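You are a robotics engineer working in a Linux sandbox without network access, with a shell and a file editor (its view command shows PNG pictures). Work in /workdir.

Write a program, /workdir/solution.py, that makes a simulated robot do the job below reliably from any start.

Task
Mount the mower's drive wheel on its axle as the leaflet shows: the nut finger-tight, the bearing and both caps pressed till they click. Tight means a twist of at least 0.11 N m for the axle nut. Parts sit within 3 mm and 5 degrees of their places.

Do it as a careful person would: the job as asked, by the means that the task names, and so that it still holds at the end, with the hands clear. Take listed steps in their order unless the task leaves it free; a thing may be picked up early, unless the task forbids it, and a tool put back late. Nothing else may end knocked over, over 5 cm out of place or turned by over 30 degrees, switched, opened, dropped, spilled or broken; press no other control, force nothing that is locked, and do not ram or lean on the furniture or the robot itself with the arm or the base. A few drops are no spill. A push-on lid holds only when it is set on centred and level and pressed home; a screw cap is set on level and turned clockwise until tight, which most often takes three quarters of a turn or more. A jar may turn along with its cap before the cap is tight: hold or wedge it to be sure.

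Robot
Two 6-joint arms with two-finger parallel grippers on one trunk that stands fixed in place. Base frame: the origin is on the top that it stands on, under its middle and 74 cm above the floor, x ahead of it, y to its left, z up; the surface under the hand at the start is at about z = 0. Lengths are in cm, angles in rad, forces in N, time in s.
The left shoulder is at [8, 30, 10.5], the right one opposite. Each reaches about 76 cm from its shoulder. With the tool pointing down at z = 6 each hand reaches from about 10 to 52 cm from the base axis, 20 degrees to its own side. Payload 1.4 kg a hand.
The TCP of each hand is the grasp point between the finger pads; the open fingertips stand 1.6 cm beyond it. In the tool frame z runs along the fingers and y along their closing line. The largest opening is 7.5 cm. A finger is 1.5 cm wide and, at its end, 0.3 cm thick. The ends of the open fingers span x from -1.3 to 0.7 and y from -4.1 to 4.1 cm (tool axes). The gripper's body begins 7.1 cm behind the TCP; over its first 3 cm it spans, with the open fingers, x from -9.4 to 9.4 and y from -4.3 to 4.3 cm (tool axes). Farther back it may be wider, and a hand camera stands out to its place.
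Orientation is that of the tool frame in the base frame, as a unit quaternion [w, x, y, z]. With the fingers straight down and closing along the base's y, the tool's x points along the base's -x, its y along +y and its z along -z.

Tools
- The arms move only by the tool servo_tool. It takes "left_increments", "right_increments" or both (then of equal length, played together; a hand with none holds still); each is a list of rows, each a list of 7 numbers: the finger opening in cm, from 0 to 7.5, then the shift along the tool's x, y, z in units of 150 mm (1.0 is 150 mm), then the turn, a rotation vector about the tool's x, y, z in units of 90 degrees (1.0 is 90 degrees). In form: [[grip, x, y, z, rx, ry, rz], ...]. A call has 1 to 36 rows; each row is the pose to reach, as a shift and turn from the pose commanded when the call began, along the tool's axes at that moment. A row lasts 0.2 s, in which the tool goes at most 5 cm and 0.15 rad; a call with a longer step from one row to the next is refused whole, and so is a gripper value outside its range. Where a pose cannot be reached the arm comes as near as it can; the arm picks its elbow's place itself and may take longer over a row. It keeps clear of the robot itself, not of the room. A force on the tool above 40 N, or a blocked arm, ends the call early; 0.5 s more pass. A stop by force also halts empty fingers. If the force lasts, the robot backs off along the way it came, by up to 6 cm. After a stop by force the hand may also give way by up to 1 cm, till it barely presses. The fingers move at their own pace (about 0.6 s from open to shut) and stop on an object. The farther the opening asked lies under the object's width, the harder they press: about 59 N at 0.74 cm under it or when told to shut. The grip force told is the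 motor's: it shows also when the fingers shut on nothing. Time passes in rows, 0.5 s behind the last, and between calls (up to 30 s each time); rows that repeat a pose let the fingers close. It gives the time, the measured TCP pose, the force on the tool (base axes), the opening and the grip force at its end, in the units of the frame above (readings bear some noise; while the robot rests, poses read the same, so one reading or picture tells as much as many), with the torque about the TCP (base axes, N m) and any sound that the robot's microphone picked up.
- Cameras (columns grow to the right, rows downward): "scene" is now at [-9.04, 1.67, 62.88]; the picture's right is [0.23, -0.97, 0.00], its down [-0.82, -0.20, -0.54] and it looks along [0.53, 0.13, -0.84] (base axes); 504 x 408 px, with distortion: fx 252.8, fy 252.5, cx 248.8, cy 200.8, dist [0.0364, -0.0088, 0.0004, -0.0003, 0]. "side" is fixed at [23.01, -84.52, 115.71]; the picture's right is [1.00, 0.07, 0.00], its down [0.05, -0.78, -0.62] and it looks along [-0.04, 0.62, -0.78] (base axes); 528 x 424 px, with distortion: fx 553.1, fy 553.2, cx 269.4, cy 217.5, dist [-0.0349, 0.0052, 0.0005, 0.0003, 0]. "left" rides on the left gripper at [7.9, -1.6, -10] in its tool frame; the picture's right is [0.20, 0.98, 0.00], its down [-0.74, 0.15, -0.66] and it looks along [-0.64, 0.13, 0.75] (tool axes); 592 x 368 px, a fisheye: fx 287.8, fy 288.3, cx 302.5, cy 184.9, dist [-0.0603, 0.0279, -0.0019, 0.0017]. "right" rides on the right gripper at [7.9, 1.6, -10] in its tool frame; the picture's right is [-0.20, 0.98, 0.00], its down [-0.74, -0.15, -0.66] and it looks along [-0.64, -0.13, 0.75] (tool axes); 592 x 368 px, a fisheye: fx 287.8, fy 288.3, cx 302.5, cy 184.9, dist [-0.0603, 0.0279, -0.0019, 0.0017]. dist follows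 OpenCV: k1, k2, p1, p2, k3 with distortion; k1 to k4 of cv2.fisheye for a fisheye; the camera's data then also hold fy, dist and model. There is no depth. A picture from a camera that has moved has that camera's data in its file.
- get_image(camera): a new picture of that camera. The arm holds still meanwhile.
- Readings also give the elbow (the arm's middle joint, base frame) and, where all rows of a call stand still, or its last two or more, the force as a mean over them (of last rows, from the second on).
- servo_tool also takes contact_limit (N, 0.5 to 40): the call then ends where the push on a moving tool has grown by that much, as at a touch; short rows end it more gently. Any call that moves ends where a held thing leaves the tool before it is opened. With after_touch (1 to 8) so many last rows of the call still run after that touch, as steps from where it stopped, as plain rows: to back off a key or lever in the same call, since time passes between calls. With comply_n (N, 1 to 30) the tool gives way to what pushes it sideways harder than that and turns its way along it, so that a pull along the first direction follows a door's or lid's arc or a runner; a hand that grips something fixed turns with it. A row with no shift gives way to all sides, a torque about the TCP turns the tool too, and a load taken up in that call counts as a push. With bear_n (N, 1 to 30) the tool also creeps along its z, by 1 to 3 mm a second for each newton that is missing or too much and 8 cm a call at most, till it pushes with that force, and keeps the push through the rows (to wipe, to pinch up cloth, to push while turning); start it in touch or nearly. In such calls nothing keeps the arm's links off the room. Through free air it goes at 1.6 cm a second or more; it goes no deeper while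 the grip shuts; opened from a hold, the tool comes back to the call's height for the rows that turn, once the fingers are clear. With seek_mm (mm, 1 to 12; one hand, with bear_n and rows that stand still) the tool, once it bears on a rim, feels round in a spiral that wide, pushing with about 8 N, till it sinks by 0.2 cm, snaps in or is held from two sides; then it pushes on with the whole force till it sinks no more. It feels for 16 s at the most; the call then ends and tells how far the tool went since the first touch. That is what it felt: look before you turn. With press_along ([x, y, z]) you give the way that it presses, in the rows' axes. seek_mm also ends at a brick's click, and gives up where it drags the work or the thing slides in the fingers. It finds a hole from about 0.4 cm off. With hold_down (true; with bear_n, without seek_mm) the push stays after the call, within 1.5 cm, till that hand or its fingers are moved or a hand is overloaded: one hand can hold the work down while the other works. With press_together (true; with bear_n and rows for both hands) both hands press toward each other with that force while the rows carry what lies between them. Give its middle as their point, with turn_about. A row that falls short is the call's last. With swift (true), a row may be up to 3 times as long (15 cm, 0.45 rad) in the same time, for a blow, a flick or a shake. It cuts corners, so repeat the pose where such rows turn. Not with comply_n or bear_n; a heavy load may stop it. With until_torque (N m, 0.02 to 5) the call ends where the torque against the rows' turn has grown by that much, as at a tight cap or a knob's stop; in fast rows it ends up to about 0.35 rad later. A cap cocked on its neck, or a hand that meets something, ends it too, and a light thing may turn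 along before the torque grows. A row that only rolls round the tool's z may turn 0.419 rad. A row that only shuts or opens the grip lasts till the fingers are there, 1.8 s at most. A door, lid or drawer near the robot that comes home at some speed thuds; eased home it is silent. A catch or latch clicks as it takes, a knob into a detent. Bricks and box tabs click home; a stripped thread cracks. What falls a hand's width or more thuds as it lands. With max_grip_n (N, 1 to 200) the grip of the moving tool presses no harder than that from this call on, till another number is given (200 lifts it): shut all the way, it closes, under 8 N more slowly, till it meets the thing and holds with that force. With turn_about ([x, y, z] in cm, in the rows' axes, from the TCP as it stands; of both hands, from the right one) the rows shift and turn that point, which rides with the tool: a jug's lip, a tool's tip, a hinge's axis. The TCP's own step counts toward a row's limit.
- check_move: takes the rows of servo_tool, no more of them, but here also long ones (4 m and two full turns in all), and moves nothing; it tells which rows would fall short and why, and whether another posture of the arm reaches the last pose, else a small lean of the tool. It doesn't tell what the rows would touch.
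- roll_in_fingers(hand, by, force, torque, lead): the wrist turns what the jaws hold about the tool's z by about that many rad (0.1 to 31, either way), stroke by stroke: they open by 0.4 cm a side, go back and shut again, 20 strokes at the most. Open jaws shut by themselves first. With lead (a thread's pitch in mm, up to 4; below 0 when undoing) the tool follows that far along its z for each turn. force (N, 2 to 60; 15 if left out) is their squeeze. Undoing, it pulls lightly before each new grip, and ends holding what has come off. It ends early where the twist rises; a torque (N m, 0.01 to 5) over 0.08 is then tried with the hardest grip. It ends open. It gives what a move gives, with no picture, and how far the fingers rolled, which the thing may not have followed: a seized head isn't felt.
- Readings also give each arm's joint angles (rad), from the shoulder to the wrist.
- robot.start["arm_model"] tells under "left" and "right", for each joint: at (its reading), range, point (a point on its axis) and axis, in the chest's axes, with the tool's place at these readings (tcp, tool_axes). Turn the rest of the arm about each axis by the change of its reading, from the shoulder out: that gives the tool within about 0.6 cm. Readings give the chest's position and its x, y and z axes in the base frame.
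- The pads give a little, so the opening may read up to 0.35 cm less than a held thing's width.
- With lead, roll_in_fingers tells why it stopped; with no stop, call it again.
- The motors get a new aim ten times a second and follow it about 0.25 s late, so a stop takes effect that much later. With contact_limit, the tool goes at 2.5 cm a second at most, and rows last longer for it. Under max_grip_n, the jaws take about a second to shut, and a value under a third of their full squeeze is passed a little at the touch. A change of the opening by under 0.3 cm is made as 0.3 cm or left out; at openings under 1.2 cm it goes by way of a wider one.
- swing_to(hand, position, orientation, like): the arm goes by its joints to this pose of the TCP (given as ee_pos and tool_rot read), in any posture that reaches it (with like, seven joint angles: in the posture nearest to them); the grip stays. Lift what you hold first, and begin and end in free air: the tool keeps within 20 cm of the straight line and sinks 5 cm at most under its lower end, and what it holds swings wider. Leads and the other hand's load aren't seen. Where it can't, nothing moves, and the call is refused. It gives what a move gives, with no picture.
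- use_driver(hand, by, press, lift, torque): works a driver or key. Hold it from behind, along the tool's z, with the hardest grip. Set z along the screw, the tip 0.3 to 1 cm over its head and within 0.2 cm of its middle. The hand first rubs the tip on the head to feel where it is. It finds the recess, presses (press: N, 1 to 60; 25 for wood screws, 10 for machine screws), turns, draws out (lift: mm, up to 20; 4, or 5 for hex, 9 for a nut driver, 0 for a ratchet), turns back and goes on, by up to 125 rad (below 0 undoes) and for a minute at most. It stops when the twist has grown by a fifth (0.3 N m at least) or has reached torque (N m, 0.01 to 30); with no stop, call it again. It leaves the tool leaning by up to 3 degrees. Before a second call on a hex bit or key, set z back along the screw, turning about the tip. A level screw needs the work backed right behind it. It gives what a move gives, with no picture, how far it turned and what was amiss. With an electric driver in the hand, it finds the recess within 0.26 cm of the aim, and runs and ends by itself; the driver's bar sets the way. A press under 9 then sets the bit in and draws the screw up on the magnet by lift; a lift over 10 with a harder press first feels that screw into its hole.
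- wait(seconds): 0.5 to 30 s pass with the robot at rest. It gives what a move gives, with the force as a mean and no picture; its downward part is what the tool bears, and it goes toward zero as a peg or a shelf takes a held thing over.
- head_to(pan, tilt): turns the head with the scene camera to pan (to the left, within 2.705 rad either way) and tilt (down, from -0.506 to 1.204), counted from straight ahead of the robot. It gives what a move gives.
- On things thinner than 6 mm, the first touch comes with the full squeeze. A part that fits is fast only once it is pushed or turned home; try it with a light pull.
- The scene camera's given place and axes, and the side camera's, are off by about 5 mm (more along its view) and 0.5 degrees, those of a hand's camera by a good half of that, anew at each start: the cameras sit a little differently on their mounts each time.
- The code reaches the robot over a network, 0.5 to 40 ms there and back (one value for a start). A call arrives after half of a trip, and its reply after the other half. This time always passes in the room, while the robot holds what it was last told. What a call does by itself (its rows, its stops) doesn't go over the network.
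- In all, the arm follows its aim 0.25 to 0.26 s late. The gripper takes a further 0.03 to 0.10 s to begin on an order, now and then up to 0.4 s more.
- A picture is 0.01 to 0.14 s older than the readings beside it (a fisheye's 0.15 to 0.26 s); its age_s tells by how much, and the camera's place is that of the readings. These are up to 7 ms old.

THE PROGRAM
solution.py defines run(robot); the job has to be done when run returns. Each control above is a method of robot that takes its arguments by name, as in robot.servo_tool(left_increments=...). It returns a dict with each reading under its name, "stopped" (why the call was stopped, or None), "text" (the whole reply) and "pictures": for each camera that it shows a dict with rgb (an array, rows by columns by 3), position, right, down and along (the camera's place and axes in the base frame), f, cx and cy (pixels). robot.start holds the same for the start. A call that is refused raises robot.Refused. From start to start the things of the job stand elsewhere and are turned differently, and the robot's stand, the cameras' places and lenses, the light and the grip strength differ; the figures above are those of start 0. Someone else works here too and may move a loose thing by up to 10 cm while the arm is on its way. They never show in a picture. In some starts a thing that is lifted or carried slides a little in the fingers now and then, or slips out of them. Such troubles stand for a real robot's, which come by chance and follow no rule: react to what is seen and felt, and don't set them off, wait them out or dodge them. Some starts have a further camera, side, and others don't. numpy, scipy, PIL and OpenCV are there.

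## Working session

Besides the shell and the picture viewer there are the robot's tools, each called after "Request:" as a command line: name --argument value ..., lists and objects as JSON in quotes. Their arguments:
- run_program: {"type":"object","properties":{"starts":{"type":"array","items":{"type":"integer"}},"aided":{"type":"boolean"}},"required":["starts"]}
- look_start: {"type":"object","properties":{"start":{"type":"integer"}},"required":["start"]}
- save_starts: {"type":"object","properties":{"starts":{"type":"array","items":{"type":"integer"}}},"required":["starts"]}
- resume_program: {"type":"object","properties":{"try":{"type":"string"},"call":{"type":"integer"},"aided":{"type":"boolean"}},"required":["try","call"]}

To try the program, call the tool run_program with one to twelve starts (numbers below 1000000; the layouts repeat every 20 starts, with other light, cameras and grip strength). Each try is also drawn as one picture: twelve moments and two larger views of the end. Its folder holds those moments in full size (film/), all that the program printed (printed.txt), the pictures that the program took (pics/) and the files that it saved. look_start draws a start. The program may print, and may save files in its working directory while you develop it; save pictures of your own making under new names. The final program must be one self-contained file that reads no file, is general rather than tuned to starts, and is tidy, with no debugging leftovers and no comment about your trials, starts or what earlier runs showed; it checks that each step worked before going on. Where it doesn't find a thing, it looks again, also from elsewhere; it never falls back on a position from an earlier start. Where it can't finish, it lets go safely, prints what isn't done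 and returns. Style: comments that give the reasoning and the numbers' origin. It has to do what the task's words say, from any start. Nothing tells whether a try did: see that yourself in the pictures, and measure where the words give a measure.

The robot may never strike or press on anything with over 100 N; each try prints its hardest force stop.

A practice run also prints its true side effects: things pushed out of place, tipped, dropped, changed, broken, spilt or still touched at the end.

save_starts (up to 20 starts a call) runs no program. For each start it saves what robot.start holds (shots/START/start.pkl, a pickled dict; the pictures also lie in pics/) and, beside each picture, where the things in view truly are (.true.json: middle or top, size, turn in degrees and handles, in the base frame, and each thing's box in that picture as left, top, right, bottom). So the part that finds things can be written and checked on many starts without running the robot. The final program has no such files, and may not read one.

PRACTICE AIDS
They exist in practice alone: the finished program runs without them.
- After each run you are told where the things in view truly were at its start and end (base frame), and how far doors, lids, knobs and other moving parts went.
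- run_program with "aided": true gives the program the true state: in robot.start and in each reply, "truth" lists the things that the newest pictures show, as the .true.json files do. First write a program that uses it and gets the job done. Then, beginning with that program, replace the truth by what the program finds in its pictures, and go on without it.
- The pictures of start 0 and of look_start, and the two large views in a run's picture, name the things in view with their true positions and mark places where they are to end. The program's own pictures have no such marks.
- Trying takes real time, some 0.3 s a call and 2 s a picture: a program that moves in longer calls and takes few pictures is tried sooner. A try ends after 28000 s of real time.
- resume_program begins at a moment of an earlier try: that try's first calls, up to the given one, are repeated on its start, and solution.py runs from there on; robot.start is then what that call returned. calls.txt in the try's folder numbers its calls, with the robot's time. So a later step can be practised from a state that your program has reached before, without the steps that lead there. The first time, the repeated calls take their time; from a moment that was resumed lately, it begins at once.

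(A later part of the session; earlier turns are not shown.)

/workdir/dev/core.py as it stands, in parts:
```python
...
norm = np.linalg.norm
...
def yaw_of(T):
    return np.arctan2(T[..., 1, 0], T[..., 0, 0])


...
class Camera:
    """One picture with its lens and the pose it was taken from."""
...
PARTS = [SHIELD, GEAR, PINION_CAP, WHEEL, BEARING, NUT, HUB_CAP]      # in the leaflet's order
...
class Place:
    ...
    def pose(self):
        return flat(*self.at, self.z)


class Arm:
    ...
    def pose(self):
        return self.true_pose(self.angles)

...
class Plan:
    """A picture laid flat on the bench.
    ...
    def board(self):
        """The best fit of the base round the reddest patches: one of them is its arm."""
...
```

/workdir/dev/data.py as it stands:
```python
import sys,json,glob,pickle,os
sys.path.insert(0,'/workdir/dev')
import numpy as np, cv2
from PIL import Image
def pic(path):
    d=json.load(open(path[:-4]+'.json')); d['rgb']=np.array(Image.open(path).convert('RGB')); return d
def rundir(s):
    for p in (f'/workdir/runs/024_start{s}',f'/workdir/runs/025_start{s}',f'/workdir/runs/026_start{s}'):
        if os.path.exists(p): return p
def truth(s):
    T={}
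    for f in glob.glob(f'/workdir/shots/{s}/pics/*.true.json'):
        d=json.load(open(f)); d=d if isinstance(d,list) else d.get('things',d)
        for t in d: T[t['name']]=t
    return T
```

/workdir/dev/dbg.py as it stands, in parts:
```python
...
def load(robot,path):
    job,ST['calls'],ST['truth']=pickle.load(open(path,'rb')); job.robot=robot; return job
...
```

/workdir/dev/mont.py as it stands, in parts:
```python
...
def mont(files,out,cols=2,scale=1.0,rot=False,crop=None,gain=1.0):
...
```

```bash
cd /workdir/runs/027_start3; grep -v calibrate log.txt | cut -c1-190 | awk '/before_pinion_cap/,/before_drive_wheel/' | head -110
```

```text
[127 208s] == saved before_pinion_cap at call 127 real 179
[127 208s] choose pinion cap [(57, 'left', True), (56, 'left', False), (920, 'right', False)]
[127 208s]   travel left 26 [[31.5, 16.1, 13.5], [24.9, 10.7, 12.0], [25.2, 10.5, 5.5]]
[130 216s]   fit 52 pic 40 pinion cap: share 0.50 seen 1.00 [25.32 10.53 -0.13 -0.01  0.02 -0.  ]
[130 216s] TROUBLE pinion cap the pinion cap is not where it was seen
[135 222s]    call head_to {'pan': 0, 'tilt': 0.95} stopped: None {}
[137 224s]    call head_to {'pan': 0.8, 'tilt': 0.95} stopped: None {}
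[139 226s]    call head_to {'pan': -0.8, 'tilt': 0.95} stopped: None {}
[140 226s]   travel left 58 [[20.7, 15.0, 8.0], [16.0, 47.3, 16.0], [16.0, 47.3, 16.0]]
[143 235s]   travel left 13 [[23.3, 40.0, 16.0]]
[145 238s]   travel left 13 [[26.0, 30.0, 16.0]]
[147 241s]   travel left 15 [[22.4, 18.5, 16.0]]
[149 244s]   travel left 15 [[12.8, 11.2, 16.0]]
[151 248s] believe pinion cap [25.1 10.5] 0.45
[151 248s] choose pinion cap [(57, 'left', True), (55, 'left', False), (936, 'right', False)]
[151 248s]   travel left 26 [[24.5, 9.9, 5.7]]
[153 256s]   fit 53 pic 50 pinion cap: share 1.00 seen 1.00 [25.66 11.08 -0.08 -0.   -0.01 -0.  ]
[153 256s] choose pinion cap [(268, 'left', True), (235, 'left', False)]
[153 256s]   travel left 13 [[24.9, 10.3, 4.3]]
[156 262s]   settled 1 [-0.02 -0.04 -0.1   0.08 -0.09 -0.13] lag [ 4.4  7.8  5.3 -3.2  5.6  3.7]
[157 262s]   fit 54 pic 51 pinion cap: share 0.97 seen 1.00 [25.56 11.01 -0.04  0.12  0.02  0.01]
[163 268s]   settled 4 [ 0.47  0.06  0.47 -0.71  0.91 -0.01] lag [-19.5  63.3  43.7 -84.4 -64.8  -6.9]
[163 268s] TROUBLE pinion cap something keeps the left hand from [24.9 10.3  1.9]
[166 273s] choose pinion cap [(267, 'left', True), (207, 'left', False), (1047, 'right', False)]
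[166 273s]   travel left 2 [[24.9, 10.3, 5.6]]
[168 276s]   fit 55 pic 52 pinion cap: share 0.92 seen 1.00 [25.67 11.17  0.04  0.03  0.05  0.08]
[168 276s] choose pinion cap [(268, 'left', True), (239, 'left', False)]
[168 276s]   travel left 12 [[25.0, 10.5, 4.3]]
[171 281s]   settled 1 [ 0.04 -0.02 -0.21 -0.16 -0.07  0.09] lag [-0.1  5.6  9.6 -7.8 -5.2 -2.5]
[172 281s]   fit 56 pic 53 pinion cap: share 0.92 seen 1.00 [25.63 11.06  0.07  0.18 -0.12  0.03]
[178 288s]   settled 4 [ 0.52 -0.06  0.41 -0.55  1.18 -0.21] lag [ -13.3   71.    47.8 -102.   -71.1    1. ]
[178 288s] TROUBLE pinion cap something keeps the left hand from [25.  10.4  1.9]
[181 292s] choose pinion cap [(268, 'left', True), (234, 'left', False), (976, 'right', False)]
[181 292s]   travel left 2 [[25.0, 10.4, 5.6]]
[183 296s]   fit 57 pic 54 pinion cap: share 1.00 seen 1.00 [25.6  11.09  0.06 -0.01 -0.04 -0.26]
[183 296s] choose pinion cap [(268, 'left', True), (234, 'left', False)]
[183 296s]   travel left 12 [[24.9, 10.4, 4.3]]
[186 301s]   settled 1 [ 0.05  0.03 -0.04 -0.41  0.12  0.09] lag [-0.2  3.6  7.8 -4.5 -3.4  0.5]
[187 301s]   fit 58 pic 55 pinion cap: share 1.00 seen 1.00 [25.7  11.11  0.    0.06  0.02 -0.24]
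[193 308s]   settled 4 [ 0.39  0.04  0.45 -0.49  0.72 -0.49] lag [-23.5  64.2  45.2 -83.7 -53.3  -5.7]
[193 308s] TROUBLE pinion cap something keeps the left hand from [25.  10.4  1.9]
[196 313s] choose pinion cap [(268, 'left', True), (234, 'left', False), (976, 'right', False)]
[196 313s]   travel left 2 [[25.0, 10.4, 5.6]]
[198 316s]   fit 59 pic 56 pinion cap: share 1.00 seen 1.00 [25.61 11.12  0.03 -0.03 -0.09 -0.2 ]
[198 316s] choose pinion cap [(268, 'left', True), (234, 'left', False)]
[198 316s]   travel left 12 [[24.9, 10.4, 4.3]]
[201 322s]   settled 1 [ 0.15  0.03 -0.   -0.2  -0.06  0.19] lag [ 4.9  7.4  4.2  1.1 -4.6 10.4]
[202 322s]   fit 60 pic 57 pinion cap: share 0.95 seen 1.00 [25.46 10.94 -0.    0.01  0.12 -0.19]
[208 328s]   settled 4 [ 0.55 -0.01  0.37 -0.42  0.97 -0.31] lag [-12.   59.4  42.4 -93.  -77.   -6.3]
[208 328s] TROUBLE pinion cap something keeps the left hand from [24.8 10.4  1.9]
[211 333s] choose pinion cap [(267, 'left', True), (207, 'left', False), (976, 'right', False)]
[211 333s]   travel left 2 [[24.8, 10.4, 5.6]]
[213 336s]   fit 61 pic 58 pinion cap: share 1.00 seen 1.00 [25.6  11.14  0.02 -0.01  0.02 -0.47]
[213 336s] choose pinion cap [(268, 'left', True), (207, 'left', False)]
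[213 336s]   travel left 12 [[24.9, 10.5, 4.3]]
[216 342s]   settled 1 [ 0.1   0.02  0.02 -0.28 -0.01  0.14] lag [ 3.6  4.7  7.8 -5.7 -5.   2.6]
[217 342s]   fit 62 pic 59 pinion cap: share 0.97 seen 1.00 [25.47 10.99 -0.02 -0.01 -0.01 -0.48]
[223 348s]   settled 4 [ 0.48  0.11  0.44 -0.55  0.81 -0.51] lag [-23.8  64.8  36.7 -68.6 -82.9 -15.9]
[223 348s] TROUBLE pinion cap something keeps the left hand from [24.8 10.4  1.9]
[226 353s] choose pinion cap [(267, 'left', True), (207, 'left', False), (976, 'right', False)]
[226 353s]   travel left 1 [[24.8, 10.4, 5.6]]
[228 357s]   fit 63 pic 60 pinion cap: share 0.95 seen 1.00 [25.64 11.21  0.01 -0.03  0.02 -0.49]
[228 357s] choose pinion cap [(268, 'left', True), (237, 'left', False)]
[228 357s]   travel left 23 [[24.8, 10.4, 5.6], [24.8, 10.7, 8.0], [24.8, 10.7, 4.3]]
[231 363s]   settled 1 [-0.02 -0.01 -0.05  0.02 -0.22 -0.14] lag [ 2.4  6.7  6.9 -4.6  7.5 -0.7]
[232 363s]   fit 64 pic 61 pinion cap: share 0.97 seen 1.00 [25.61 10.77  0.06  0.03 -0.07 -0.51]
[236 368s]   settled 3 [-0.06 -0.01 -0.11 -0.03  0.26  0.02] lag [10.5 -4.9  9.9  2.7  8.  15. ]
[238 369s]   load moved [-0.32  0.08  0.06  0.67 -1.33 -0.  ] opening 1.71
[238 369s]   fit 65 pic 62 held pinion cap: share 1.00 seen 0.53 [25.38 11.14  0.08  0.62 -1.28 -0.44]
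[240 371s]   load moved [-0.01 -0.01  0.    0.67 -0.95  0.  ] opening 1.71
[240 371s]   fit 66 pic 63 held pinion cap: share 1.00 seen 0.55 [25.3  11.31  2.72  1.8  -1.94 -0.37]
[240 371s]   travel left 29 [[24.6, 10.7, 8.0], [17.5, 6.5, 4.2], [17.5, 6.5, 4.2]]
[242 376s]   load moved [ 0.01 -0.    0.04 -0.26  0.58  0.  ] opening 1.71
[242 376s]   fit 67 pic 64 held pinion cap: share 0.84 seen 0.50 [ 18.33   6.09   2.58   0.54   0.79 -79.04]
[243 378s]   lower 1.30 at [ 0.14  0.25  1.62  0.09 -0.25  0.4 ] F [-0.4, 0.1, 1.5]
[244 379s]   lower 0.60 at [-0.15  0.05  0.65  0.03  0.07  0.13] F [1.4, 0.4, 0.9]
[245 381s]   lower -0.30 at [ 0.42  0.07  0.14  0.19 -1.   -0.1 ] F [-0.2, 0.3, 3.4]
[247 384s] choose pinion cap [(7, 'left', True)]
[247 384s]   travel left 6 [[17.6, 6.1, 5.0], [18.0, 5.8, 5.6], [18.0, 5.8, 5.6]]
[249 387s]   fit 68 pic 65 pinion cap: share 0.97 seen 1.00 [ 18.04   5.82  -0.11   0.05  -0.01 -80.11]
[249 387s] choose pinion cap [(7, 'left', True)]
[249 387s]   travel left 2 [[17.9, 6.1, 4.3]]
[252 392s]   settled 1 [ 0.01  0.03  0.04 -0.09  0.26  0.01] lag [ 1.2  7.1  4.8 -4.2 -4.7 -2.1]
[253 392s]   fit 69 pic 66 pinion cap: share 0.89 seen 1.00 [ 18.02   5.77  -0.08  -0.02   0.02 -80.05]
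[254 394s]   settled 0 [ 0.01  0.03  0.11 -0.02  0.2  -0.25] lag [ 1.2  7.1  4.8 -4.2 -4.7 -2.1]
[256 395s]   load moved [ 0.03 -0.01  0.02 -0.09  0.1   0.  ] opening 1.78
[256 395s]   fit 70 pic 67 held pinion cap: share 0.90 seen 0.55 [ 18.03   5.8    0.03  -0.05   0.08 -80.05]
[258 397s]   load moved [-0.01  0.01 -0.01  0.02  0.02 -0.  ] opening 1.78
[258 397s]   fit 71 pic 68 held pinion cap: share 0.57 seen 0.55 [ 18.04   6.02   2.64   0.25   0.7  -79.9 ]
[258 397s]   travel left 39 [[17.9, 6.0, 4.9], [36.2, 16.2, 15.5], [36.2, 16.2, 8.5]]
[260 401s]   load moved [ 0.    0.02  0.02 -0.13  0.04  0.  ] opening 1.78
[260 401s]   fit 72 pic 69 held pinion cap: share 0.62 seen 0.55 [ 36.54  15.91   6.98  -0.18  -0.07 -40.34]
[260 401s]   seat moved [ 0.17  0.06 -0.01  0.18  0.01  0.29] 123
[260 401s]   fit 73 pic 69 seat: share 0.93 seen 0.46 [31.66 16.2  -0.01  0.18  0.01  0.27]
[261 403s]   lower 2.09 at [ 0.13 -0.07  2.47 -0.14 -0.28 -0.25] F [-1.8, 0.6, -0.3]
[262 404s]   lower 1.64 at [ 0.02 -0.06  1.79 -0.15 -0.29 -0.14] F [0.6, -1.1, 1.2]
[263 405s]   lower 1.29 at [-0.07  0.01  1.33  0.03 -0.19  0.13] F [-0.6, -0.6, 1.3]
[264 405s]   load moved [ 0.01 -0.   -0.05 -0.12  0.27  0.  ] opening 1.78
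[264 405s]   fit 74 pic 70 held pinion cap: share 0.67 seen 0.55 [ 36.64  16.25   5.27   0.19   0.18 -39.64]
[264 405s]   seat moved [0.18 0.01 0.   0.28 0.04 0.29] 124
[264 405s]   fit 75 pic 70 seat: share 0.93 seen 0.46 [31.67 16.15  0.    0.28  0.04  0.27]
[265 406s]   lower 0.99 at [-0.01  0.01  1.22  0.02 -0.06  0.03] F [-1.0, 0.6, 0.2]
[266 407s]   lower 0.74 at [ 0.13  0.06  0.83 -0.04 -0.21  0.02] F [0.1, 1.0, 1.3]
[267 408s]   lower 0.39 at [ 0.04  0.06  0.39 -0.04 -0.21  0.13] F [-0.1, 0.0, 0.4]
[268 409s]   lower -0.01 at [ 0.04  0.03  0.09 -0.04 -0.21  0.02] F [0.1, 0.8, 2.1]
[269 410s]   lower -0.51 at [ 0.03  0.08  0.07  0.01 -0.32  0.13] F [2.6, -2.7, 6.4]
[270 411s]   lower -0.60 at [ 0.02  0.09  0.06  0.01 -0.32  0.13] F [2.9, -2.1, 8.9]
[271 413s]   press 10 [36.46 16.27  5.98  0.64  2.92 -0.05] F [-2.4, 1.1, 9.2] [0.01, -0.06, 0.04] clicks 0
[272 415s]    call servo_tool {} stopped: None {'heard': 'snap'}
[272 415s]   press 16 [36.42 16.22  5.84  0.65  2.93 -0.05] F [-0.4, -0.1, 15.0] [-0.06, -0.03, 0.0] clicks 1
```

```bash
cd /workdir/runs/027_start3; python3 ../../dev/mont.py pics/*_left.png -o /tmp/none.png -c 20 -s .05 2>/dev/null; ls pics | sed -n 78,84p; ls fits/05[2-6]*.png; python3 - <<'E'
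import pickle,cv2,sys,numpy as np
sys.path.insert(0,'/workdir/dev')
from mont import mont
ims=[pickle.load(open(f'cams/{n:03d}.pkl','rb'))['rgb'][:,:,::-1] for n in (40,51,53,62)]
mont(ims+['fits/052_pinion_cap.png','fits/054_pinion_cap.png'],'/tmp/a.png',2,1,rot=False,gain=1.2)
E
```

```text
131_left.png
133_left.json
133_left.png
135_left.json
135_left.png
140_left.json
140_left.png
fits/052_pinion_cap.png
fits/053_pinion_cap.png
fits/054_pinion_cap.png
fits/055_pinion_cap.png
fits/056_pinion_cap.png
```

View /tmp/a.png

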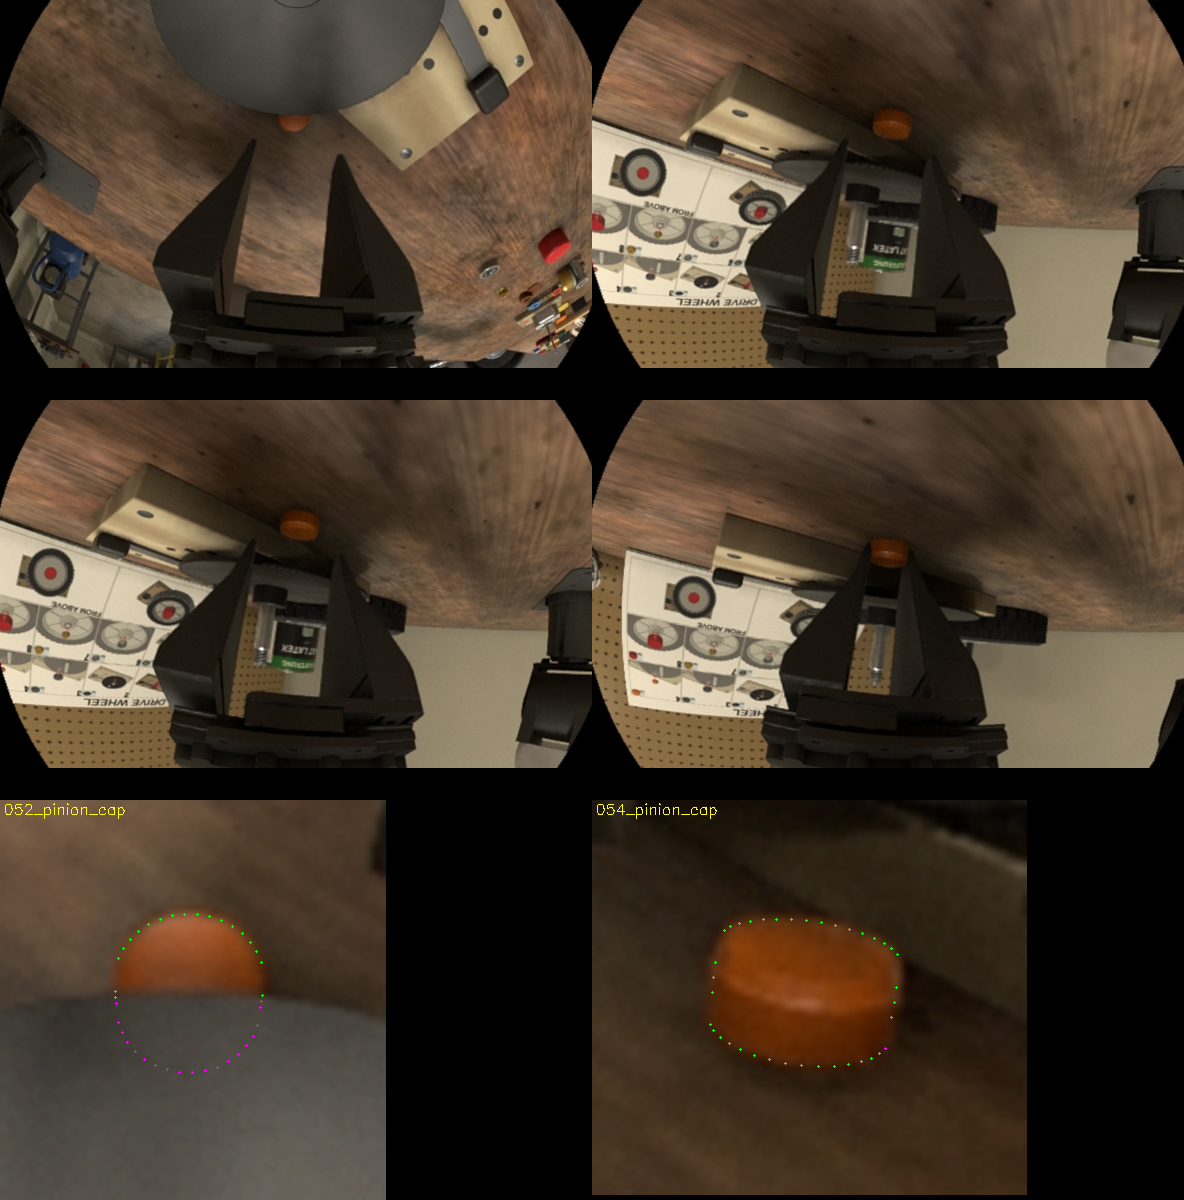

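```bash
cd /workdir/runs/027_start3; grep -v -e calibrate -e "travel" -e "  fit .* held" -e " seat:" log.txt | cut -c1-170 | awk '/before_drive_wheel/,/before_axle_nut/' 
```

```text
[277 423s] == saved before_drive_wheel at call 277 real 355
[277 423s] choose drive wheel [(7, 'left', True)]
[279 427s]   fit 78 pic 72 drive wheel: share 0.97 seen 0.91 [37.23 36.89 -0.05  0.18  0.03 -0.  ]
[279 427s] choose drive wheel [(7, 'left', True)]
[282 431s]   settled 1 [ 0.09 -0.03 -0.06 -0.2  -0.03  0.01] lag [-2.5 -3.5  8.5 -5.4  2.6 -2.7]
[283 431s]   fit 79 pic 73 drive wheel: share 0.93 seen 0.90 [37.27 36.87 -0.03  0.16  0.1   0.01]
[285 434s]   settled 1 [ 0.03 -0.03  0.01  0.06  0.25 -0.18] lag [-0.9  1.7 11.6 -5.6  5.2 -2. ]
[287 435s]   load moved [ 0.    0.04 -0.05 -0.03  0.16 -0.  ] opening 4.09
[289 437s]   load moved [ 0.    0.    0.   -0.01 -0.03 -0.  ] opening 4.09
[291 442s]   load moved [-0.   -0.   -0.    0.01  0.05 -0.  ] opening 4.09
[291 442s]   seat moved [0. 0. 0. 0. 0. 0.] 0
[292 444s]   lower 6.35 at [-0.08  0.15  6.03 -0.34  0.75  0.32] F [0.1, -0.3, -3.4]
[293 445s]   lower 5.90 at [-0.03  0.09  5.65 -0.17  0.7   0.08] F [0.1, -0.5, -2.3]
[294 446s]   lower 5.55 at [-0.07  0.05  5.12 -0.32  0.76  0.07] F [2.2, -0.4, -3.3]
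[295 446s]   load moved [-0.    0.    0.   -0.01 -0.01 -0.  ] opening 4.09
[295 446s]   seat moved [0. 0. 0. 0. 0. 0.] 0
[296 447s]   lower 5.25 at [ 0.02 -0.01  5.06 -0.01  0.39 -0.18] F [3.4, -0.9, -2.0]
[297 448s]   lower 5.00 at [-0.1  -0.02  4.86 -0.11  0.33 -0.08] F [2.8, -1.1, -3.2]
[298 448s]   lower 4.55 at [ 0.01  0.02  4.42 -0.01  0.12 -0.08] F [2.2, -2.6, -2.8]
[299 450s]   lower 3.55 at [ 0.06 -0.    3.5   0.04  0.02 -0.08] F [4.1, -2.3, -2.9]
[300 453s]   lower -0.60 at [ 0.26  0.1  -0.03  0.54 -1.   -0.08] F [3.4, -0.6, -0.6]
[304 459s]   seat moved [ 0. -0.  0. -0.  0.  0.] 1
[304 459s]   fit 87 pic 78 seated drive wheel: share 0.86 seen 0.94 [31.48 16.15  2.64  0.13  0.25 -0.07]
[304 459s]   seated [ 0.07  0.02 -0.11  0.07  0.07 -0.  ]
[304 459s] == saved before_wheel_bearing at call 304 real 387
[304 459s] choose wheel bearing [None, (18, 'left', False), (10, 'right', False)]
[307 472s]   fit 88 pic 79 wheel bearing: share 0.92 seen 1.00 [ 27.28 -21.98  -0.17   0.02  -0.16  -0.  ]
[307 472s] choose wheel bearing [(10, 'right', False)]
[310 477s]   settled 1 [-0.04  0.1  -0.    0.07  0.34  0.08] lag [ 3.1  4.   8.2 -5.9  0.4  4.2]
[311 477s]   fit 89 pic 80 wheel bearing: share 0.87 seen 1.00 [ 27.33 -21.98   0.01  -0.11  -0.17  -0.01]
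[312 478s]   settled 0 [-0.04  0.02 -0.04  0.14  0.42  0.18] lag [ 3.1  4.   8.2 -5.9  0.4  4.2]
[314 480s]   load moved [ 0.06 -0.02  0.01 -0.37 -0.11 -0.  ] opening 3.04
[316 482s]   load moved [-0.   -0.   -0.01 -0.2   0.18  0.  ] opening 3.04
[318 487s]   load moved [-0.01 -0.01  0.01 -0.16 -0.09  0.  ] opening 3.04
[319 489s]   lower 1.30 at [ 0.05 -0.03  1.56 -0.38 -0.43 -0.21] F [1.1, 0.0, 1.5]
[320 490s]   lower 0.60 at [-0.03 -0.02  0.63 -0.07  0.23  0.04] F [0.0, -3.0, -0.5]
[321 492s]   lower -0.30 at [ 0.2  -0.09  0.   -0.22 -0.26 -0.12] F [0.1, 0.4, 0.6]
[325 504s] choose wheel bearing [(40, 'left', True)]
[328 511s]   fit 93 pic 84 wheel bearing: share 0.89 seen 1.00 [15.17  5.82 -0.02  0.11  0.09 99.89]
[328 511s] choose wheel bearing [(40, 'left', True)]
[331 515s]   settled 1 [-0.03 -0.03 -0.02  0.03  0.04 -0.2 ] lag [ 8.2 10.3 -1.5  0.8  1.3  5.4]
[332 515s]   fit 94 pic 85 wheel bearing: share 0.95 seen 1.00 [15.2   5.8  -0.05  0.34  0.07 99.78]
[334 518s]   settled 1 [-0.06  0.03 -0.07  0.02  0.04  0.03] lag [  8.4   9.3  10.9 -10.1   1.    5.1]
[336 519s]   load moved [-0.04  0.02 -0.07  0.3   0.05 -0.  ] opening 3.04
[338 521s]   load moved [ 0.01  0.01  0.02  0.12 -0.04 -0.  ] opening 3.04
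[340 525s]   load moved [ 0.03  0.    0.01  0.14 -0.45 -0.  ] opening 3.04
[340 525s]   seat moved [ 0.08  0.13 -0.08  0.07  0.04 -0.  ] 118
[341 527s]   lower 4.12 at [-0.23  0.08  4.4  -0.13  0.49 -0.15] F [0.8, -1.6, 1.1]
[342 528s]   lower 3.67 at [-0.03  0.05  3.62 -0.03  0.03 -0.02] F [0.8, -1.2, 1.4]
[343 529s]   lower 3.32 at [-0.08  0.02  3.3   0.02  0.19 -0.03] F [0.0, 0.0, 1.1]
[344 529s]   load moved [ 0.01 -0.    0.01 -0.25 -0.14 -0.  ] opening 3.04
[344 529s]   seat moved [ 0.1   0.11 -0.07  0.11  0.17 -0.  ] 122
[345 530s]   lower 3.02 at [ 0.11 -0.13  3.13 -0.04 -0.08  0.09] F [0.2, -1.2, 0.8]
[346 531s]   lower 2.77 at [-0.04 -0.14  2.93 -0.14  0.12 -0.03] F [0.2, -0.2, 1.2]
[347 533s]   lower 2.32 at [ 0.   -0.11  2.35 -0.14  0.12 -0.03] F [0.0, -0.1, 2.1]
[348 534s]   lower 1.32 at [ 0.03 -0.04  1.36 -0.03  0.17 -0.03] F [0.4, -0.5, 2.3]
[349 536s]   lower 0.00 at [-0.08  0.05  0.67  0.23  0.68 -0.05] F [3.2, -1.8, 7.5]
[353 541s]   seat moved [-0.02  0.02 -0.09  0.07  0.14  0.  ] 118
[353 541s]   fit 102 pic 90 seated wheel bearing: share 0.75 seen 1.00 [31.43 16.13  6.24 -0.06  0.25  0.01]
[353 541s]   seated [-0.05 -0.03  0.23 -0.13  0.11 -0.  ]
[355 545s]   lower 2.30 at [ 0.17 -0.01  2.72 -0.51 -0.54  0.25] F [0.1, 0.2, 0.8]
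[356 546s]   lower 1.80 at [ 0.01  0.02  1.89 -0.26 -0.13  0.01] F [0.7, -0.2, 1.5]
[357 548s]   lower 1.30 at [ 0.03 -0.03  1.29 -0.23 -0.02  0.01] F [2.2, -0.4, 1.5]
[358 549s]   lower 0.90 at [ 0.08 -0.03  0.97 -0.26 -0.13  0.01] F [0.0, 0.5, 2.4]
[359 550s]   lower 0.30 at [-0.02  0.05  0.52  0.21 -0.14  0.12] F [-0.3, 0.6, 1.7]
[360 552s]   lower -0.60 at [-0.04  0.05  0.32  0.   -0.44  0.12] F [4.4, -1.9, 9.7]
[361 554s]   press 10 [31.46 16.23  9.06  0.8   3.03  0.  ] F [-0.4, -0.6, 8.6] [-0.01, 0.01, 0.01] clicks 0
[362 555s]    call servo_tool {} stopped: None {'heard': 'snap'}
[362 555s]   press 16 [31.5  16.27  8.9   0.8   3.03 -0.  ] F [-0.2, 0.2, 15.2] [-0.03, 0.06, 0.06] clicks 1
[364 560s] == saved before_axle_nut at call 364 real 474
```

```bash
cd /workdir/dev; cat evalspots.py | head -20; cat > /tmp/d.py <<'E'
import sys; sys.path.insert(0,'/workdir/dev')
from data import *
from core import *
import pickle
for s in range(20):
    T=truth(s)
    p=pic(rundir(s)+'/pics/007_scene.png') if s!=12 else pickle.load(open('/workdir/shots/12/start.pkl','rb'))['pictures']['scene']
    f=Plan(Camera(p)).board(); ax=f.pose[:2,3]
    print(s,np.round(ax,1),round(np.degrees(yaw_of(f.pose))),' '.join(f"{p.name.split()[-1][:5]}:{norm(ax-T[p.name]['centre'][:2])-p.radius:.1f}" for p in PARTS if p.name in T))
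E
python3 /tmp/d.py
```

```text
from plans import *
B={0:(28.1,16.2,.2),1:(31.7,26.1,.3),2:(32.3,37,.4),3:(31.5,16.1,0),4:(32.4,26.5,0),5:(26,15.6,.3),6:(32.9,16.3,-.4),7:(31.4,26.3,0),8:(32.7,15.7,.4),9:(34.7,10.6,-45.3),10:(26.4,15.6,.3),11:(26.1,16.5,0),12:(31.3,-13.5,.4),13:(32.7,16.2,-.6),14:(32.4,16.4,0),15:(31.4,26.2,0),16:(33.2,27.2,-.5),17:(21.6,16.6,0),18:(31.1,15.4,0),19:(21.9,16.2,.2)}
def fixed(s,job):
    base=flat(*B[s][:2],rad(B[s][2]))
    bodies=[put(base,np.array([(x,y,z) for x in BOARD_X for y in BOARD_Y for z in (0,BOARD_TOP)])),np.r_[ring(6,0),ring(5,2)]]
    bodies+=[np.array([(x,a.foot[1]+y,0) for x in (1,11) for y in (-11,11)]) for a in job.arms]
    return bodies
if __name__=='__main__':
  for s in range(20):
    job=setup(s); T=truth(s); S={p:[] for p in PARTS}; line=''
    for cam in cams(s,job):
        cam.hide(fixed(s,job)[cam.fisheye:]); pl=Plan(cam)
        for p in PARTS: S[p]+=[(a,b,cam.name) for a,b in pl.spots(p)]
    for p in PARTS:
        if p.name not in T: line+=' | ?'; continue
        c=np.array(T[p.name]['centre'][:2]); tol=lambda x:(3.5 if 'scene' in x[2] else 6.5)+(p is WHEEL)*3
        good=[x for x in S[p] if norm(x[1]-c)<tol(x)]; bad=[x for x in S[p] if norm(x[1]-c)>=tol(x)]
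        o={GEAR:BEARING,BEARING:GEAR}.get(p); cross=0
        if o and o.name in T:
            oc=np.array(T[o.name]['centre'][:2]); cross=max([x[0] for x in bad if norm(x[1]-oc)<tol(x)],default=0); bad=[x for x in bad if norm(x[1]-oc)>=tol(x)]
0 [28.1 16.2] 0 shiel:33.3 gear:6.7 cap:30.1 wheel:18.9 beari:17.3 nut:51.0 cap:23.5
1 [31.7 26.1] 0 shiel:24.3 gear:12.8 cap:7.7 wheel:18.1 beari:15.3 nut:40.1 cap:34.3
2 [32.3 37. ] 0 shiel:17.1 gear:15.8 cap:23.8 wheel:18.8 beari:15.8 nut:46.1 cap:34.4
3 [31.5 16.1] 0 shiel:15.8 gear:18.9 cap:7.4 wheel:11.3 beari:37.2 nut:52.2 cap:41.9
4 [32.4 26.5] 0 shiel:23.1 gear:16.5 cap:40.3 wheel:24.7 beari:27.6 nut:42.9 cap:48.5
5 [26.  15.6] 0 shiel:15.4 gear:40.4 cap:25.5 wheel:19.8 beari:36.9 nut:12.9 cap:22.5
6 [32.9 16.3] 0 shiel:21.5 gear:13.8 cap:15.7 wheel:11.9 beari:46.2 nut:20.7 cap:45.1
7 [31.4 26.3] 0 shiel:30.0 gear:43.6 cap:16.7 wheel:11.9 beari:12.0 nut:37.3 cap:21.3
8 [32.7 15.7] 0 shiel:21.7 gear:29.0 cap:48.4 wheel:11.8 beari:15.6 nut:17.4 cap:53.0
9 [34.7 10.6] -45 shiel:21.0 gear:9.3 cap:11.0 wheel:18.3 beari:36.9 nut:47.7 cap:20.8
10 [26.4 15.6] 0 shiel:17.7 gear:39.0 cap:17.7 wheel:20.8 beari:10.2 nut:32.7 cap:35.4
11 [26.1 16.5] 0 shiel:16.0 gear:9.5 cap:32.4 wheel:21.3 beari:19.0 nut:48.6 cap:37.1
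12 [ 31.3 -13.5] 0 shiel:22.8 gear:14.3 cap:17.6 wheel:10.7 beari:11.4 nut:48.8 cap:45.5
13 [32.7 16.2] -1 shiel:24.4 gear:48.6 cap:29.3 wheel:14.2 beari:43.0 nut:37.3 cap:42.3
14 [32.4 16.4] 0 shiel:36.6 gear:30.5 cap:16.6 wheel:28.3 beari:19.3 nut:24.9 cap:43.7
15 [31.4 26.2] 0 shiel:24.5 gear:16.1 cap:6.4 wheel:17.0 beari:48.7 nut:35.6 cap:16.8
16 [33.2 27.2] -1 shiel:25.7 gear:47.5 cap:47.0 wheel:10.0 beari:48.0 nut:15.6 cap:30.0
17 [21.6 16.6] 0 shiel:15.7 gear:34.3 cap:38.5 wheel:23.8 beari:19.1 nut:35.7 cap:14.7
18 [31.1 15.4] 0 shiel:25.0 gear:44.5 cap:12.7 wheel:14.8 beari:25.8 nut:13.2 cap:50.5
19 [21.9 16.2] 0 shiel:21.5 gear:14.9 cap:15.0 wheel:19.6 beari:31.8 nut:24.2 cap:44.4
```

```bash
cd /workdir/runs/027_start3; grep -v -e calibrate -e "travel" -e "  fit .* held" -e " seat:" log.txt | cut -c1-170 | awk '/before_axle_nut/,/zzz/' | awk '!/stopped: None \{\}/' 
```

```text
[364 560s] == saved before_axle_nut at call 364 real 474
[364 560s] choose axle nut [None, None, (10, 'right', False)]
[367 568s]   fit 103 pic 91 axle nut: share 1.00 seen 1.00 [ 26.72 -36.58   0.1   -0.07  -0.14   3.74]
[367 568s] choose axle nut [(10, 'right', False)]
[370 573s]   settled 1 [-0.08 -0.07  0.04  0.02  0.28 -0.09] lag [ 1.3  4.8  6.8 -4.8  1.8 -3.4]
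[371 573s]   fit 104 pic 92 axle nut: share 0.98 seen 1.00 [ 26.72 -36.63   0.07  -0.15  -0.08   4.29]
[375 578s]   settled 3 [-0.08 -0.02 -0.08  0.03 -0.19  0.05] lag [-5.5  3.7 -0.8 -2.   2.4 -8.3]
[377 579s]   load moved [-0.01 -0.03  0.03  0.05  0.13  0.03] opening 1.61
[379 581s]   load moved [-0.03  0.02  0.04  0.12 -0.06 -0.07] opening 1.61
[382 588s]   load moved [-0.01  0.01 -0.03  0.14  0.29  0.2 ] opening 1.61
[383 590s]   lower 1.30 at [ 0.17 -0.05  1.54 -0.42 -0.27 -0.11] F [-0.4, 0.8, 0.6]
[384 591s]   lower 0.60 at [ 0.14 -0.07  0.92 -0.64 -0.29 -0.11] F [-0.4, -0.7, 1.5]
[385 593s]   lower -0.30 at [ 0.05 -0.02 -0.15  0.03  0.11  0.3 ] F [-0.5, -0.7, 2.6]
[389 605s] choose axle nut [(7, 'left', True)]
[392 612s]   fit 108 pic 96 axle nut: share 0.88 seen 1.00 [  14.99    5.8     0.06    0.19    0.1  -159.41]
[392 612s] choose axle nut [(7, 'left', True)]
[395 616s]   settled 1 [-0.05 -0.11  0.07  0.06  0.33 -0.2 ] lag [ 2.5  6.7  5.7 -5.8 -0.4  4. ]
[396 616s]   fit 109 pic 97 axle nut: share 0.88 seen 1.00 [  14.95    5.78    0.14   -0.01    0.01 -160.01]
[398 619s]   settled 1 [-0.04 -0.04 -0.11  0.01 -0.2   0.31] lag [ 3.4  7.6  5.9 -0.4 -0.9 -1.5]
[400 620s]   load moved [-0.04  0.01 -0.02 -0.51  0.12  0.73] opening 1.61
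[402 622s]   load moved [-0.01 -0.01  0.02  0.   -0.13  0.38] opening 1.61
[405 630s]   load moved [ 0.01 -0.   -0.    0.07  0.25  0.13] opening 1.61
[405 630s]   seat moved [ 0.    0.09 -0.08 -0.02  0.02 -0.  ] 108
[406 631s]   lower 2.85 at [ 0.06  0.19  3.04  0.02 -0.11 -0.3 ] F [0.4, -0.2, 2.0]
[407 632s]   lower 2.40 at [ 0.07  0.1   2.55  0.1  -0.17 -0.05] F [0.5, 1.1, 0.5]
[408 633s]   lower 2.05 at [ 0.05 -0.04  2.17  0.02 -0.25 -0.05] F [0.5, 0.1, 1.4]
[409 633s]   load moved [-0.01 -0.01  0.02 -0.34  0.09  0.31] opening 1.61
[409 633s]   seat moved [-0.03 -0.03 -0.05 -0.01 -0.   -0.  ] 110
[410 634s]   lower 1.75 at [ 0.    0.    1.73 -0.25 -0.05  0.26] F [0.9, 0.1, 0.9]
[411 635s]   lower 1.50 at [-0.01 -0.04  1.55 -0.17  0.04  0.26] F [0.3, 0.2, 0.7]
[412 636s]   lower 1.15 at [-0.07 -0.06  1.21 -0.25 -0.04  0.1 ] F [-0.7, -0.1, 1.6]
[413 637s]   lower 0.75 at [ 0.04 -0.06  0.96 -0.16 -0.12  0.1 ] F [0.6, 0.6, 2.6]
[414 638s]   lower 0.25 at [ 0.04 -0.07  0.95 -0.16 -0.12  0.1 ] F [2.8, 0.9, 8.4]
[416 645s]   stroke 0 180 [   0.1    -0.01    0.43    0.77   -0.42 -179.44] [2.5, -1.7, 5.9] [0.1, 0.14, 0.09] 1.61 j5 -1.19 -3.0
[417 647s]   lower 1.20 at [ 0.05 -0.06  0.01 -0.26 -0.43  0.43] F [-2.7, 3.3, -8.3]
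[418 649s]   lower 0.00 at [-0.07  0.   -0.03 -0.03 -0.17  0.42] F [3.7, -1.5, 2.9]
[422 656s]   seat moved [ 0.06  0.11 -0.09  0.09  0.18 -0.  ] 112
[422 656s]   fit 117 pic 102 seated axle nut: share 0.98 seen 1.00 [31.55 16.22  8.12  0.16  0.14 49.93]
[422 656s]   seated [-0.01 -0.02  0.84  0.    0.01 49.93]
[424 661s]   lower 1.50 at [ 0.1   0.09  1.48 -0.19  0.17 -0.41] F [1.1, -1.5, 0.4]
[425 662s]   lower 0.70 at [-0.03 -0.04  0.65 -0.43  0.1  -0.18] F [2.2, -2.0, 0.9]
[426 664s]   lower 0.00 at [-0.04 -0.04  0.   -0.19  0.17  0.05] F [0.0, -0.9, 0.2]
[428 672s]   stroke 0 120 [   0.05    0.03    0.1     0.65   -0.77 -119.15] [3.4, -4.2, 3.2] [0.15, 0.15, 0.09] 1.61 j5 -1.17 -1.0
[430 678s]   stroke 120 0 [ 0.08  0.1  -0.21  0.12 -0.01 -0.19] [4.9, -2.1, 0.9] [0.01, 0.03, -0.11] 3.33 j5 0.68 9.0
[432 685s]   stroke 0 120 [   0.24   -0.12   -0.09    0.6    -0.91 -118.9 ] [3.2, -1.8, 0.4] [-0.02, 0.21, 0.06] 1.93 j5 -1.16 -10.0
[434 691s]   stroke 120 0 [-0.05  0.08 -0.02  0.22 -0.15  0.15] [3.1, -1.9, 1.0] [0.03, 0.04, -0.01] 3.33 j5 0.68 7.0
[436 698s]   stroke 0 120 [   0.15   -0.06    0.06    0.64   -0.77 -119.15] [1.6, -2.3, 1.5] [0.14, 0.11, 0.08] 1.61 j5 -1.17 -4.0
[438 704s]   stroke 120 0 [-0.07  0.05 -0.04 -0.01 -0.11 -0.07] [3.7, -1.9, 0.5] [-0.01, 0.03, -0.01] 3.33 j5 0.68 12.0
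[440 711s]   stroke 0 120 [   0.13   -0.06    0.1     0.41   -0.45 -118.82] [3.1, -1.9, 1.0] [0.02, 0.13, 0.07] 1.61 j5 -1.16 -10.0
[442 717s]   stroke 120 0 [ 0.1   0.03 -0.    0.1  -0.12 -0.19] [4.9, -4.5, 1.5] [0.07, -0.05, -0.02] 3.33 j5 0.68 11.0
[444 724s]   stroke 0 120 [   0.12   -0.08    0.07    0.63   -0.78 -118.9 ] [1.2, -0.8, -0.2] [0.0, 0.02, 0.09] 1.61 j5 -1.17 -6.0
[446 730s]   stroke 120 0 [ 0.22 -0.01  0.04  0.09 -0.12 -0.3 ] [2.6, -1.7, 1.2] [-0.06, 0.01, -0.03] 3.33 j5 0.68 9.0
[448 738s]   stroke 0 120 [   0.11   -0.03    0.12    0.74   -0.94 -118.49] [2.5, -1.5, 1.3] [-0.1, -0.05, 0.09] 1.61 j5 -1.16 -10.0
[450 744s]   stroke 120 0 [ 0.12 -0.1  -0.05 -0.22  0.06 -0.07] [2.2, -1.2, 0.0] [0.01, 0.0, -0.03] 3.33 j5 0.68 7.0
[452 751s]   stroke 0 120 [   0.05   -0.04    0.09    0.52   -0.62 -118.57] [3.4, -1.5, 1.7] [-0.24, 0.07, 0.05] 1.61 j5 -1.16 -11.0
[454 757s]   stroke 120 0 [-0.14  0.1   0.01  0.11 -0.13  0.04] [2.5, -2.4, 0.4] [0.02, 0.0, -0.08] 3.33 j5 0.68 13.0
[456 764s]   stroke 0 120 [   0.11   -0.02    0.1     0.64   -0.77 -118.99] [1.1, -1.8, 0.6] [-0.02, -0.04, 0.1] 1.61 j5 -1.17 -2.0
[458 770s]   stroke 120 0 [ 0.01 -0.04  0.09  0.1  -0.13  0.04] [2.7, -1.8, 0.2] [-0.03, 0.08, -0.02] 3.33 j5 0.68 9.0
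[460 777s]   stroke 0 120 [   0.1    -0.04    0.17    0.83   -0.53 -119.15] [3.4, -2.5, 3.0] [0.04, 0.31, 0.07] 1.61 j5 -1.17 -2.0
[462 783s]   stroke 120 0 [-0.03 -0.16  0.   -0.09  0.15  0.16] [1.4, -1.3, 1.0] [0.0, 0.0, -0.05] 3.33 j5 0.69 4.0
[464 791s]   stroke 0 120 [  -0.04    0.      0.08    0.28   -0.43 -118.73] [2.9, -2.9, 2.2] [0.0, 0.2, 0.1] 1.61 j5 -1.16 -9.0
[466 797s]   stroke 120 0 [-0.1   0.13 -0.07 -0.08  0.14  0.16] [0.9, -0.5, -0.9] [0.01, -0.01, -0.03] 3.33 j5 0.68 10.0
[468 804s]   stroke 0 120 [   0.25   -0.12    0.08    0.78   -0.67 -118.9 ] [3.0, -2.1, 1.5] [0.02, 0.12, 0.05] 1.57 j5 -1.16 -11.0
[470 810s]   stroke 120 0 [ 0.06 -0.04  0.05 -0.01 -0.1  -0.07] [6.5, -2.3, 1.4] [-0.01, 0.06, -0.04] 3.29 j5 0.68 8.0
[475 830s]   stroke 0 120 [   0.11   -0.03    0.12    0.96   -0.56 -119.15] [3.0, -1.9, 2.1] [-0.04, 0.24, 0.07] 1.61 j5 -1.17 -3.0
[477 836s]   stroke 120 0 [ 0.25  0.01 -0.02  0.    0.02 -0.19] [3.9, -2.4, -0.7] [-0.03, -0.01, -0.02] 3.33 j5 0.68 6.0
[482 855s]   stroke 0 120 [   0.14   -0.08    0.06    0.9    -0.83 -118.58] [2.7, -2.4, 1.6] [-0.07, 0.09, 0.07] 1.61 j5 -1.16 -13.0
[484 861s]   stroke 120 0 [-0.06 -0.04  0.04 -0.01 -0.11  0.15] [2.9, -2.5, -0.1] [0.02, 0.07, -0.01] 3.33 j5 0.68 6.0
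[489 880s]   stroke 0 120 [   0.09   -0.02    0.11    0.66   -0.64 -118.58] [3.7, -1.8, 2.3] [-0.02, 0.13, 0.09] 1.61 j5 -1.16 -13.0
[491 886s]   stroke 120 0 [-0.03 -0.04 -0.03 -0.12 -0.08 -0.07] [3.5, -1.5, 0.2] [-0.04, 0.06, -0.02] 3.33 j5 0.68 9.0
[496 907s]   stroke 0 120 [   0.09   -0.03    0.08    0.75   -0.94 -118.9 ] [3.2, -2.3, 1.4] [-0.02, 0.17, 0.09] 1.61 j5 -1.17 -4.0
[498 913s]   stroke 120 0 [-0.02 -0.03  0.01  0.03  0.12 -0.3 ] [2.9, -2.3, 1.4] [0.02, 0.02, -0.03] 3.33 j5 0.68 11.0
[503 934s]   stroke 0 120 [   0.1    -0.03    0.11    0.63   -0.78 -118.83] [3.5, -1.9, 1.3] [0.0, 0.23, 0.09] 1.61 j5 -1.17 -6.0
[505 941s]   stroke 120 0 [ 0.06  0.1   0.03  0.12 -0.01 -0.07] [2.4, -2.5, 0.6] [0.0, 0.03, -0.05] 3.33 j5 0.68 10.0
[508 958s]    call servo_tool {'until_torque': 0.15} stopped: stopped in row 19 (left hand): the torque grew by the amount asked; the commanded pose is now the measured o
[509 960s]   draw 0.024 [0.05, -0.07, 0.15] 1.61 -18.0
[510 961s]   draw 0.036 [0.06, -0.03, 0.29] 1.61 -27.0
[511 962s]   draw 0.048 [0.06, 0.02, 0.33] 1.61 -36.0
[512 964s]   draw 0.06 [0.15, 0.02, 0.44] 1.61 -41.0
[515 968s] == saved before_hub_cap at call 515 real 813
[515 968s] choose hub cap [None, None, (11, 'right', False)]
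[518 980s]   fit 118 pic 103 hub cap: share 1.00 seen 1.00 [ 37.73 -27.41   0.07  -0.15   0.11   0.  ]
[518 980s] choose hub cap [(11, 'right', False)]
[521 986s]   settled 1 [-0.08 -0.07  0.02 -0.07  0.26 -0.18] lag [4.2 5.  1.9 0.1 5.  8. ]
[522 986s]   fit 119 pic 104 hub cap: share 0.97 seen 1.00 [ 37.74 -27.5    0.08  -0.09   0.08   0.2 ]
[526 990s]   settled 3 [-0.    0.01 -0.03 -0.15 -0.14 -0.06] lag [ -3.6   8.4 -10.9   3.8   4.2  -7.2]
[528 992s]   load moved [ 0.08 -0.08  0.09  0.19 -0.07 -0.  ] opening 4.83
[530 994s]   load moved [-0.01  0.01 -0.03 -0.18  0.28 -0.  ] opening 4.83
[532 999s]   load moved [-0.02  0.02  0.05  0.13 -0.28 -0.  ] opening 4.83
[533 1001s]   lower 1.30 at [ 0.17 -0.07  1.67 -0.42 -0.64 -0.18] F [0.8, 0.5, 1.5]
[534 1002s]   lower 0.60 at [ 0.05  0.07  0.78 -0.25 -0.02 -0.17] F [0.1, -0.5, 1.1]
[535 1004s]   lower -0.30 at [ 0.12 -0.09 -0.03 -0.29 -0.17 -0.02] F [-0.6, -0.5, 3.2]
[539 1016s] choose hub cap [(6, 'left', True)]
[542 1023s]   fit 123 pic 108 hub cap: share 0.98 seen 1.00 [ 15.16   2.63   0.    -0.02   0.12 119.99]
[542 1023s] choose hub cap [(6, 'left', True)]
[545 1028s]   settled 1 [-0.12  0.09 -0.1  -0.26 -0.07 -0.16] lag [ 0.2  8.9  1.2 -7.1  5.4  4.6]
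[546 1028s]   fit 124 pic 109 hub cap: share 0.97 seen 1.00 [ 15.21   2.64   0.03   0.    -0.08 119.97]
[548 1030s]   settled 1 [-0.07  0.03 -0.11 -0.17 -0.26  0.03] lag [-1.6  6.7  6.5 -7.7  7.9  6. ]
[550 1032s]   load moved [-0.   -0.02  0.11 -0.27 -0.07 -0.  ] opening 4.83
[552 1034s]   load moved [-0.   -0.   -0.02 -0.17  0.24 -0.  ] opening 4.83
[554 1038s]   load moved [-0.05 -0.01 -0.1  -0.07 -0.06 -0.  ] opening 4.83
[554 1038s]   seat moved [ 0.18  0.05 -0.07 -0.04 -0.01 -0.  ] 83
[555 1040s]   lower 2.57 at [ 0.01 -0.04  2.8  -0.24  0.05 -0.4 ] F [0.4, -1.6, 2.1]
[556 1042s]   lower 2.12 at [ 0.03 -0.07  2.27 -0.22 -0.06 -0.4 ] F [0.4, -1.0, 1.0]
[557 1042s]   lower 1.77 at [ 0.11 -0.02  1.71 -0.19 -0.07 -0.04] F [0.3, -0.9, 0.4]
[558 1042s]   load moved [ 0.01 -0.    0.07 -0.27  0.98  0.  ] opening 4.83
[558 1042s]   seat moved [ 0.2   0.05 -0.05 -0.03  0.09 -0.  ] 77
[559 1043s]   lower 1.47 at [ 0.14  0.07  1.23 -0.22 -0.   -0.05] F [-2.6, 1.1, -0.1]
[560 1044s]   lower 1.22 at [ 0.15  0.07  1.1  -0.17 -0.24  0.09] F [-1.8, 0.0, -1.5]
[561 1045s]   lower 0.77 at [-0.11  0.1   1.02  0.12  0.16  0.06] F [-0.6, -0.1, 0.2]
[562 1047s]   lower -0.23 at [-0.03  0.02  0.23  0.04 -0.08  0.07] F [0.7, -0.4, 3.8]
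[563 1048s]   lower -0.60 at [-0.04  0.01  0.19  0.11  0.16  0.06] F [1.6, -2.6, 7.4]
[564 1049s]   press 10 [31.4  16.25  8.84  0.53  2.98 -0.06] F [-0.2, -0.3, 9.2] [-0.01, -0.09, 0.02] clicks 0
[565 1051s]    call servo_tool {} stopped: None {'heard': 'snap'}
[565 1051s]   press 16 [31.38 16.22  8.74  0.53  2.98 -0.05] F [-2.7, 0.8, 14.2] [-0.05, -0.23, 0.03] clicks 1
[570 1059s]   seat moved [-0.01 -0.03 -0.12  0.03  0.22  0.  ] 78
[570 1059s]   fit 132 pic 114 seated hub cap: share 0.88 seen 1.00 [31.52 16.11  5.99 -0.11  0.25 -0.01]
[570 1059s]   seated [ 0.03 -0.01  0.01 -0.14  0.03  0.  ]
```

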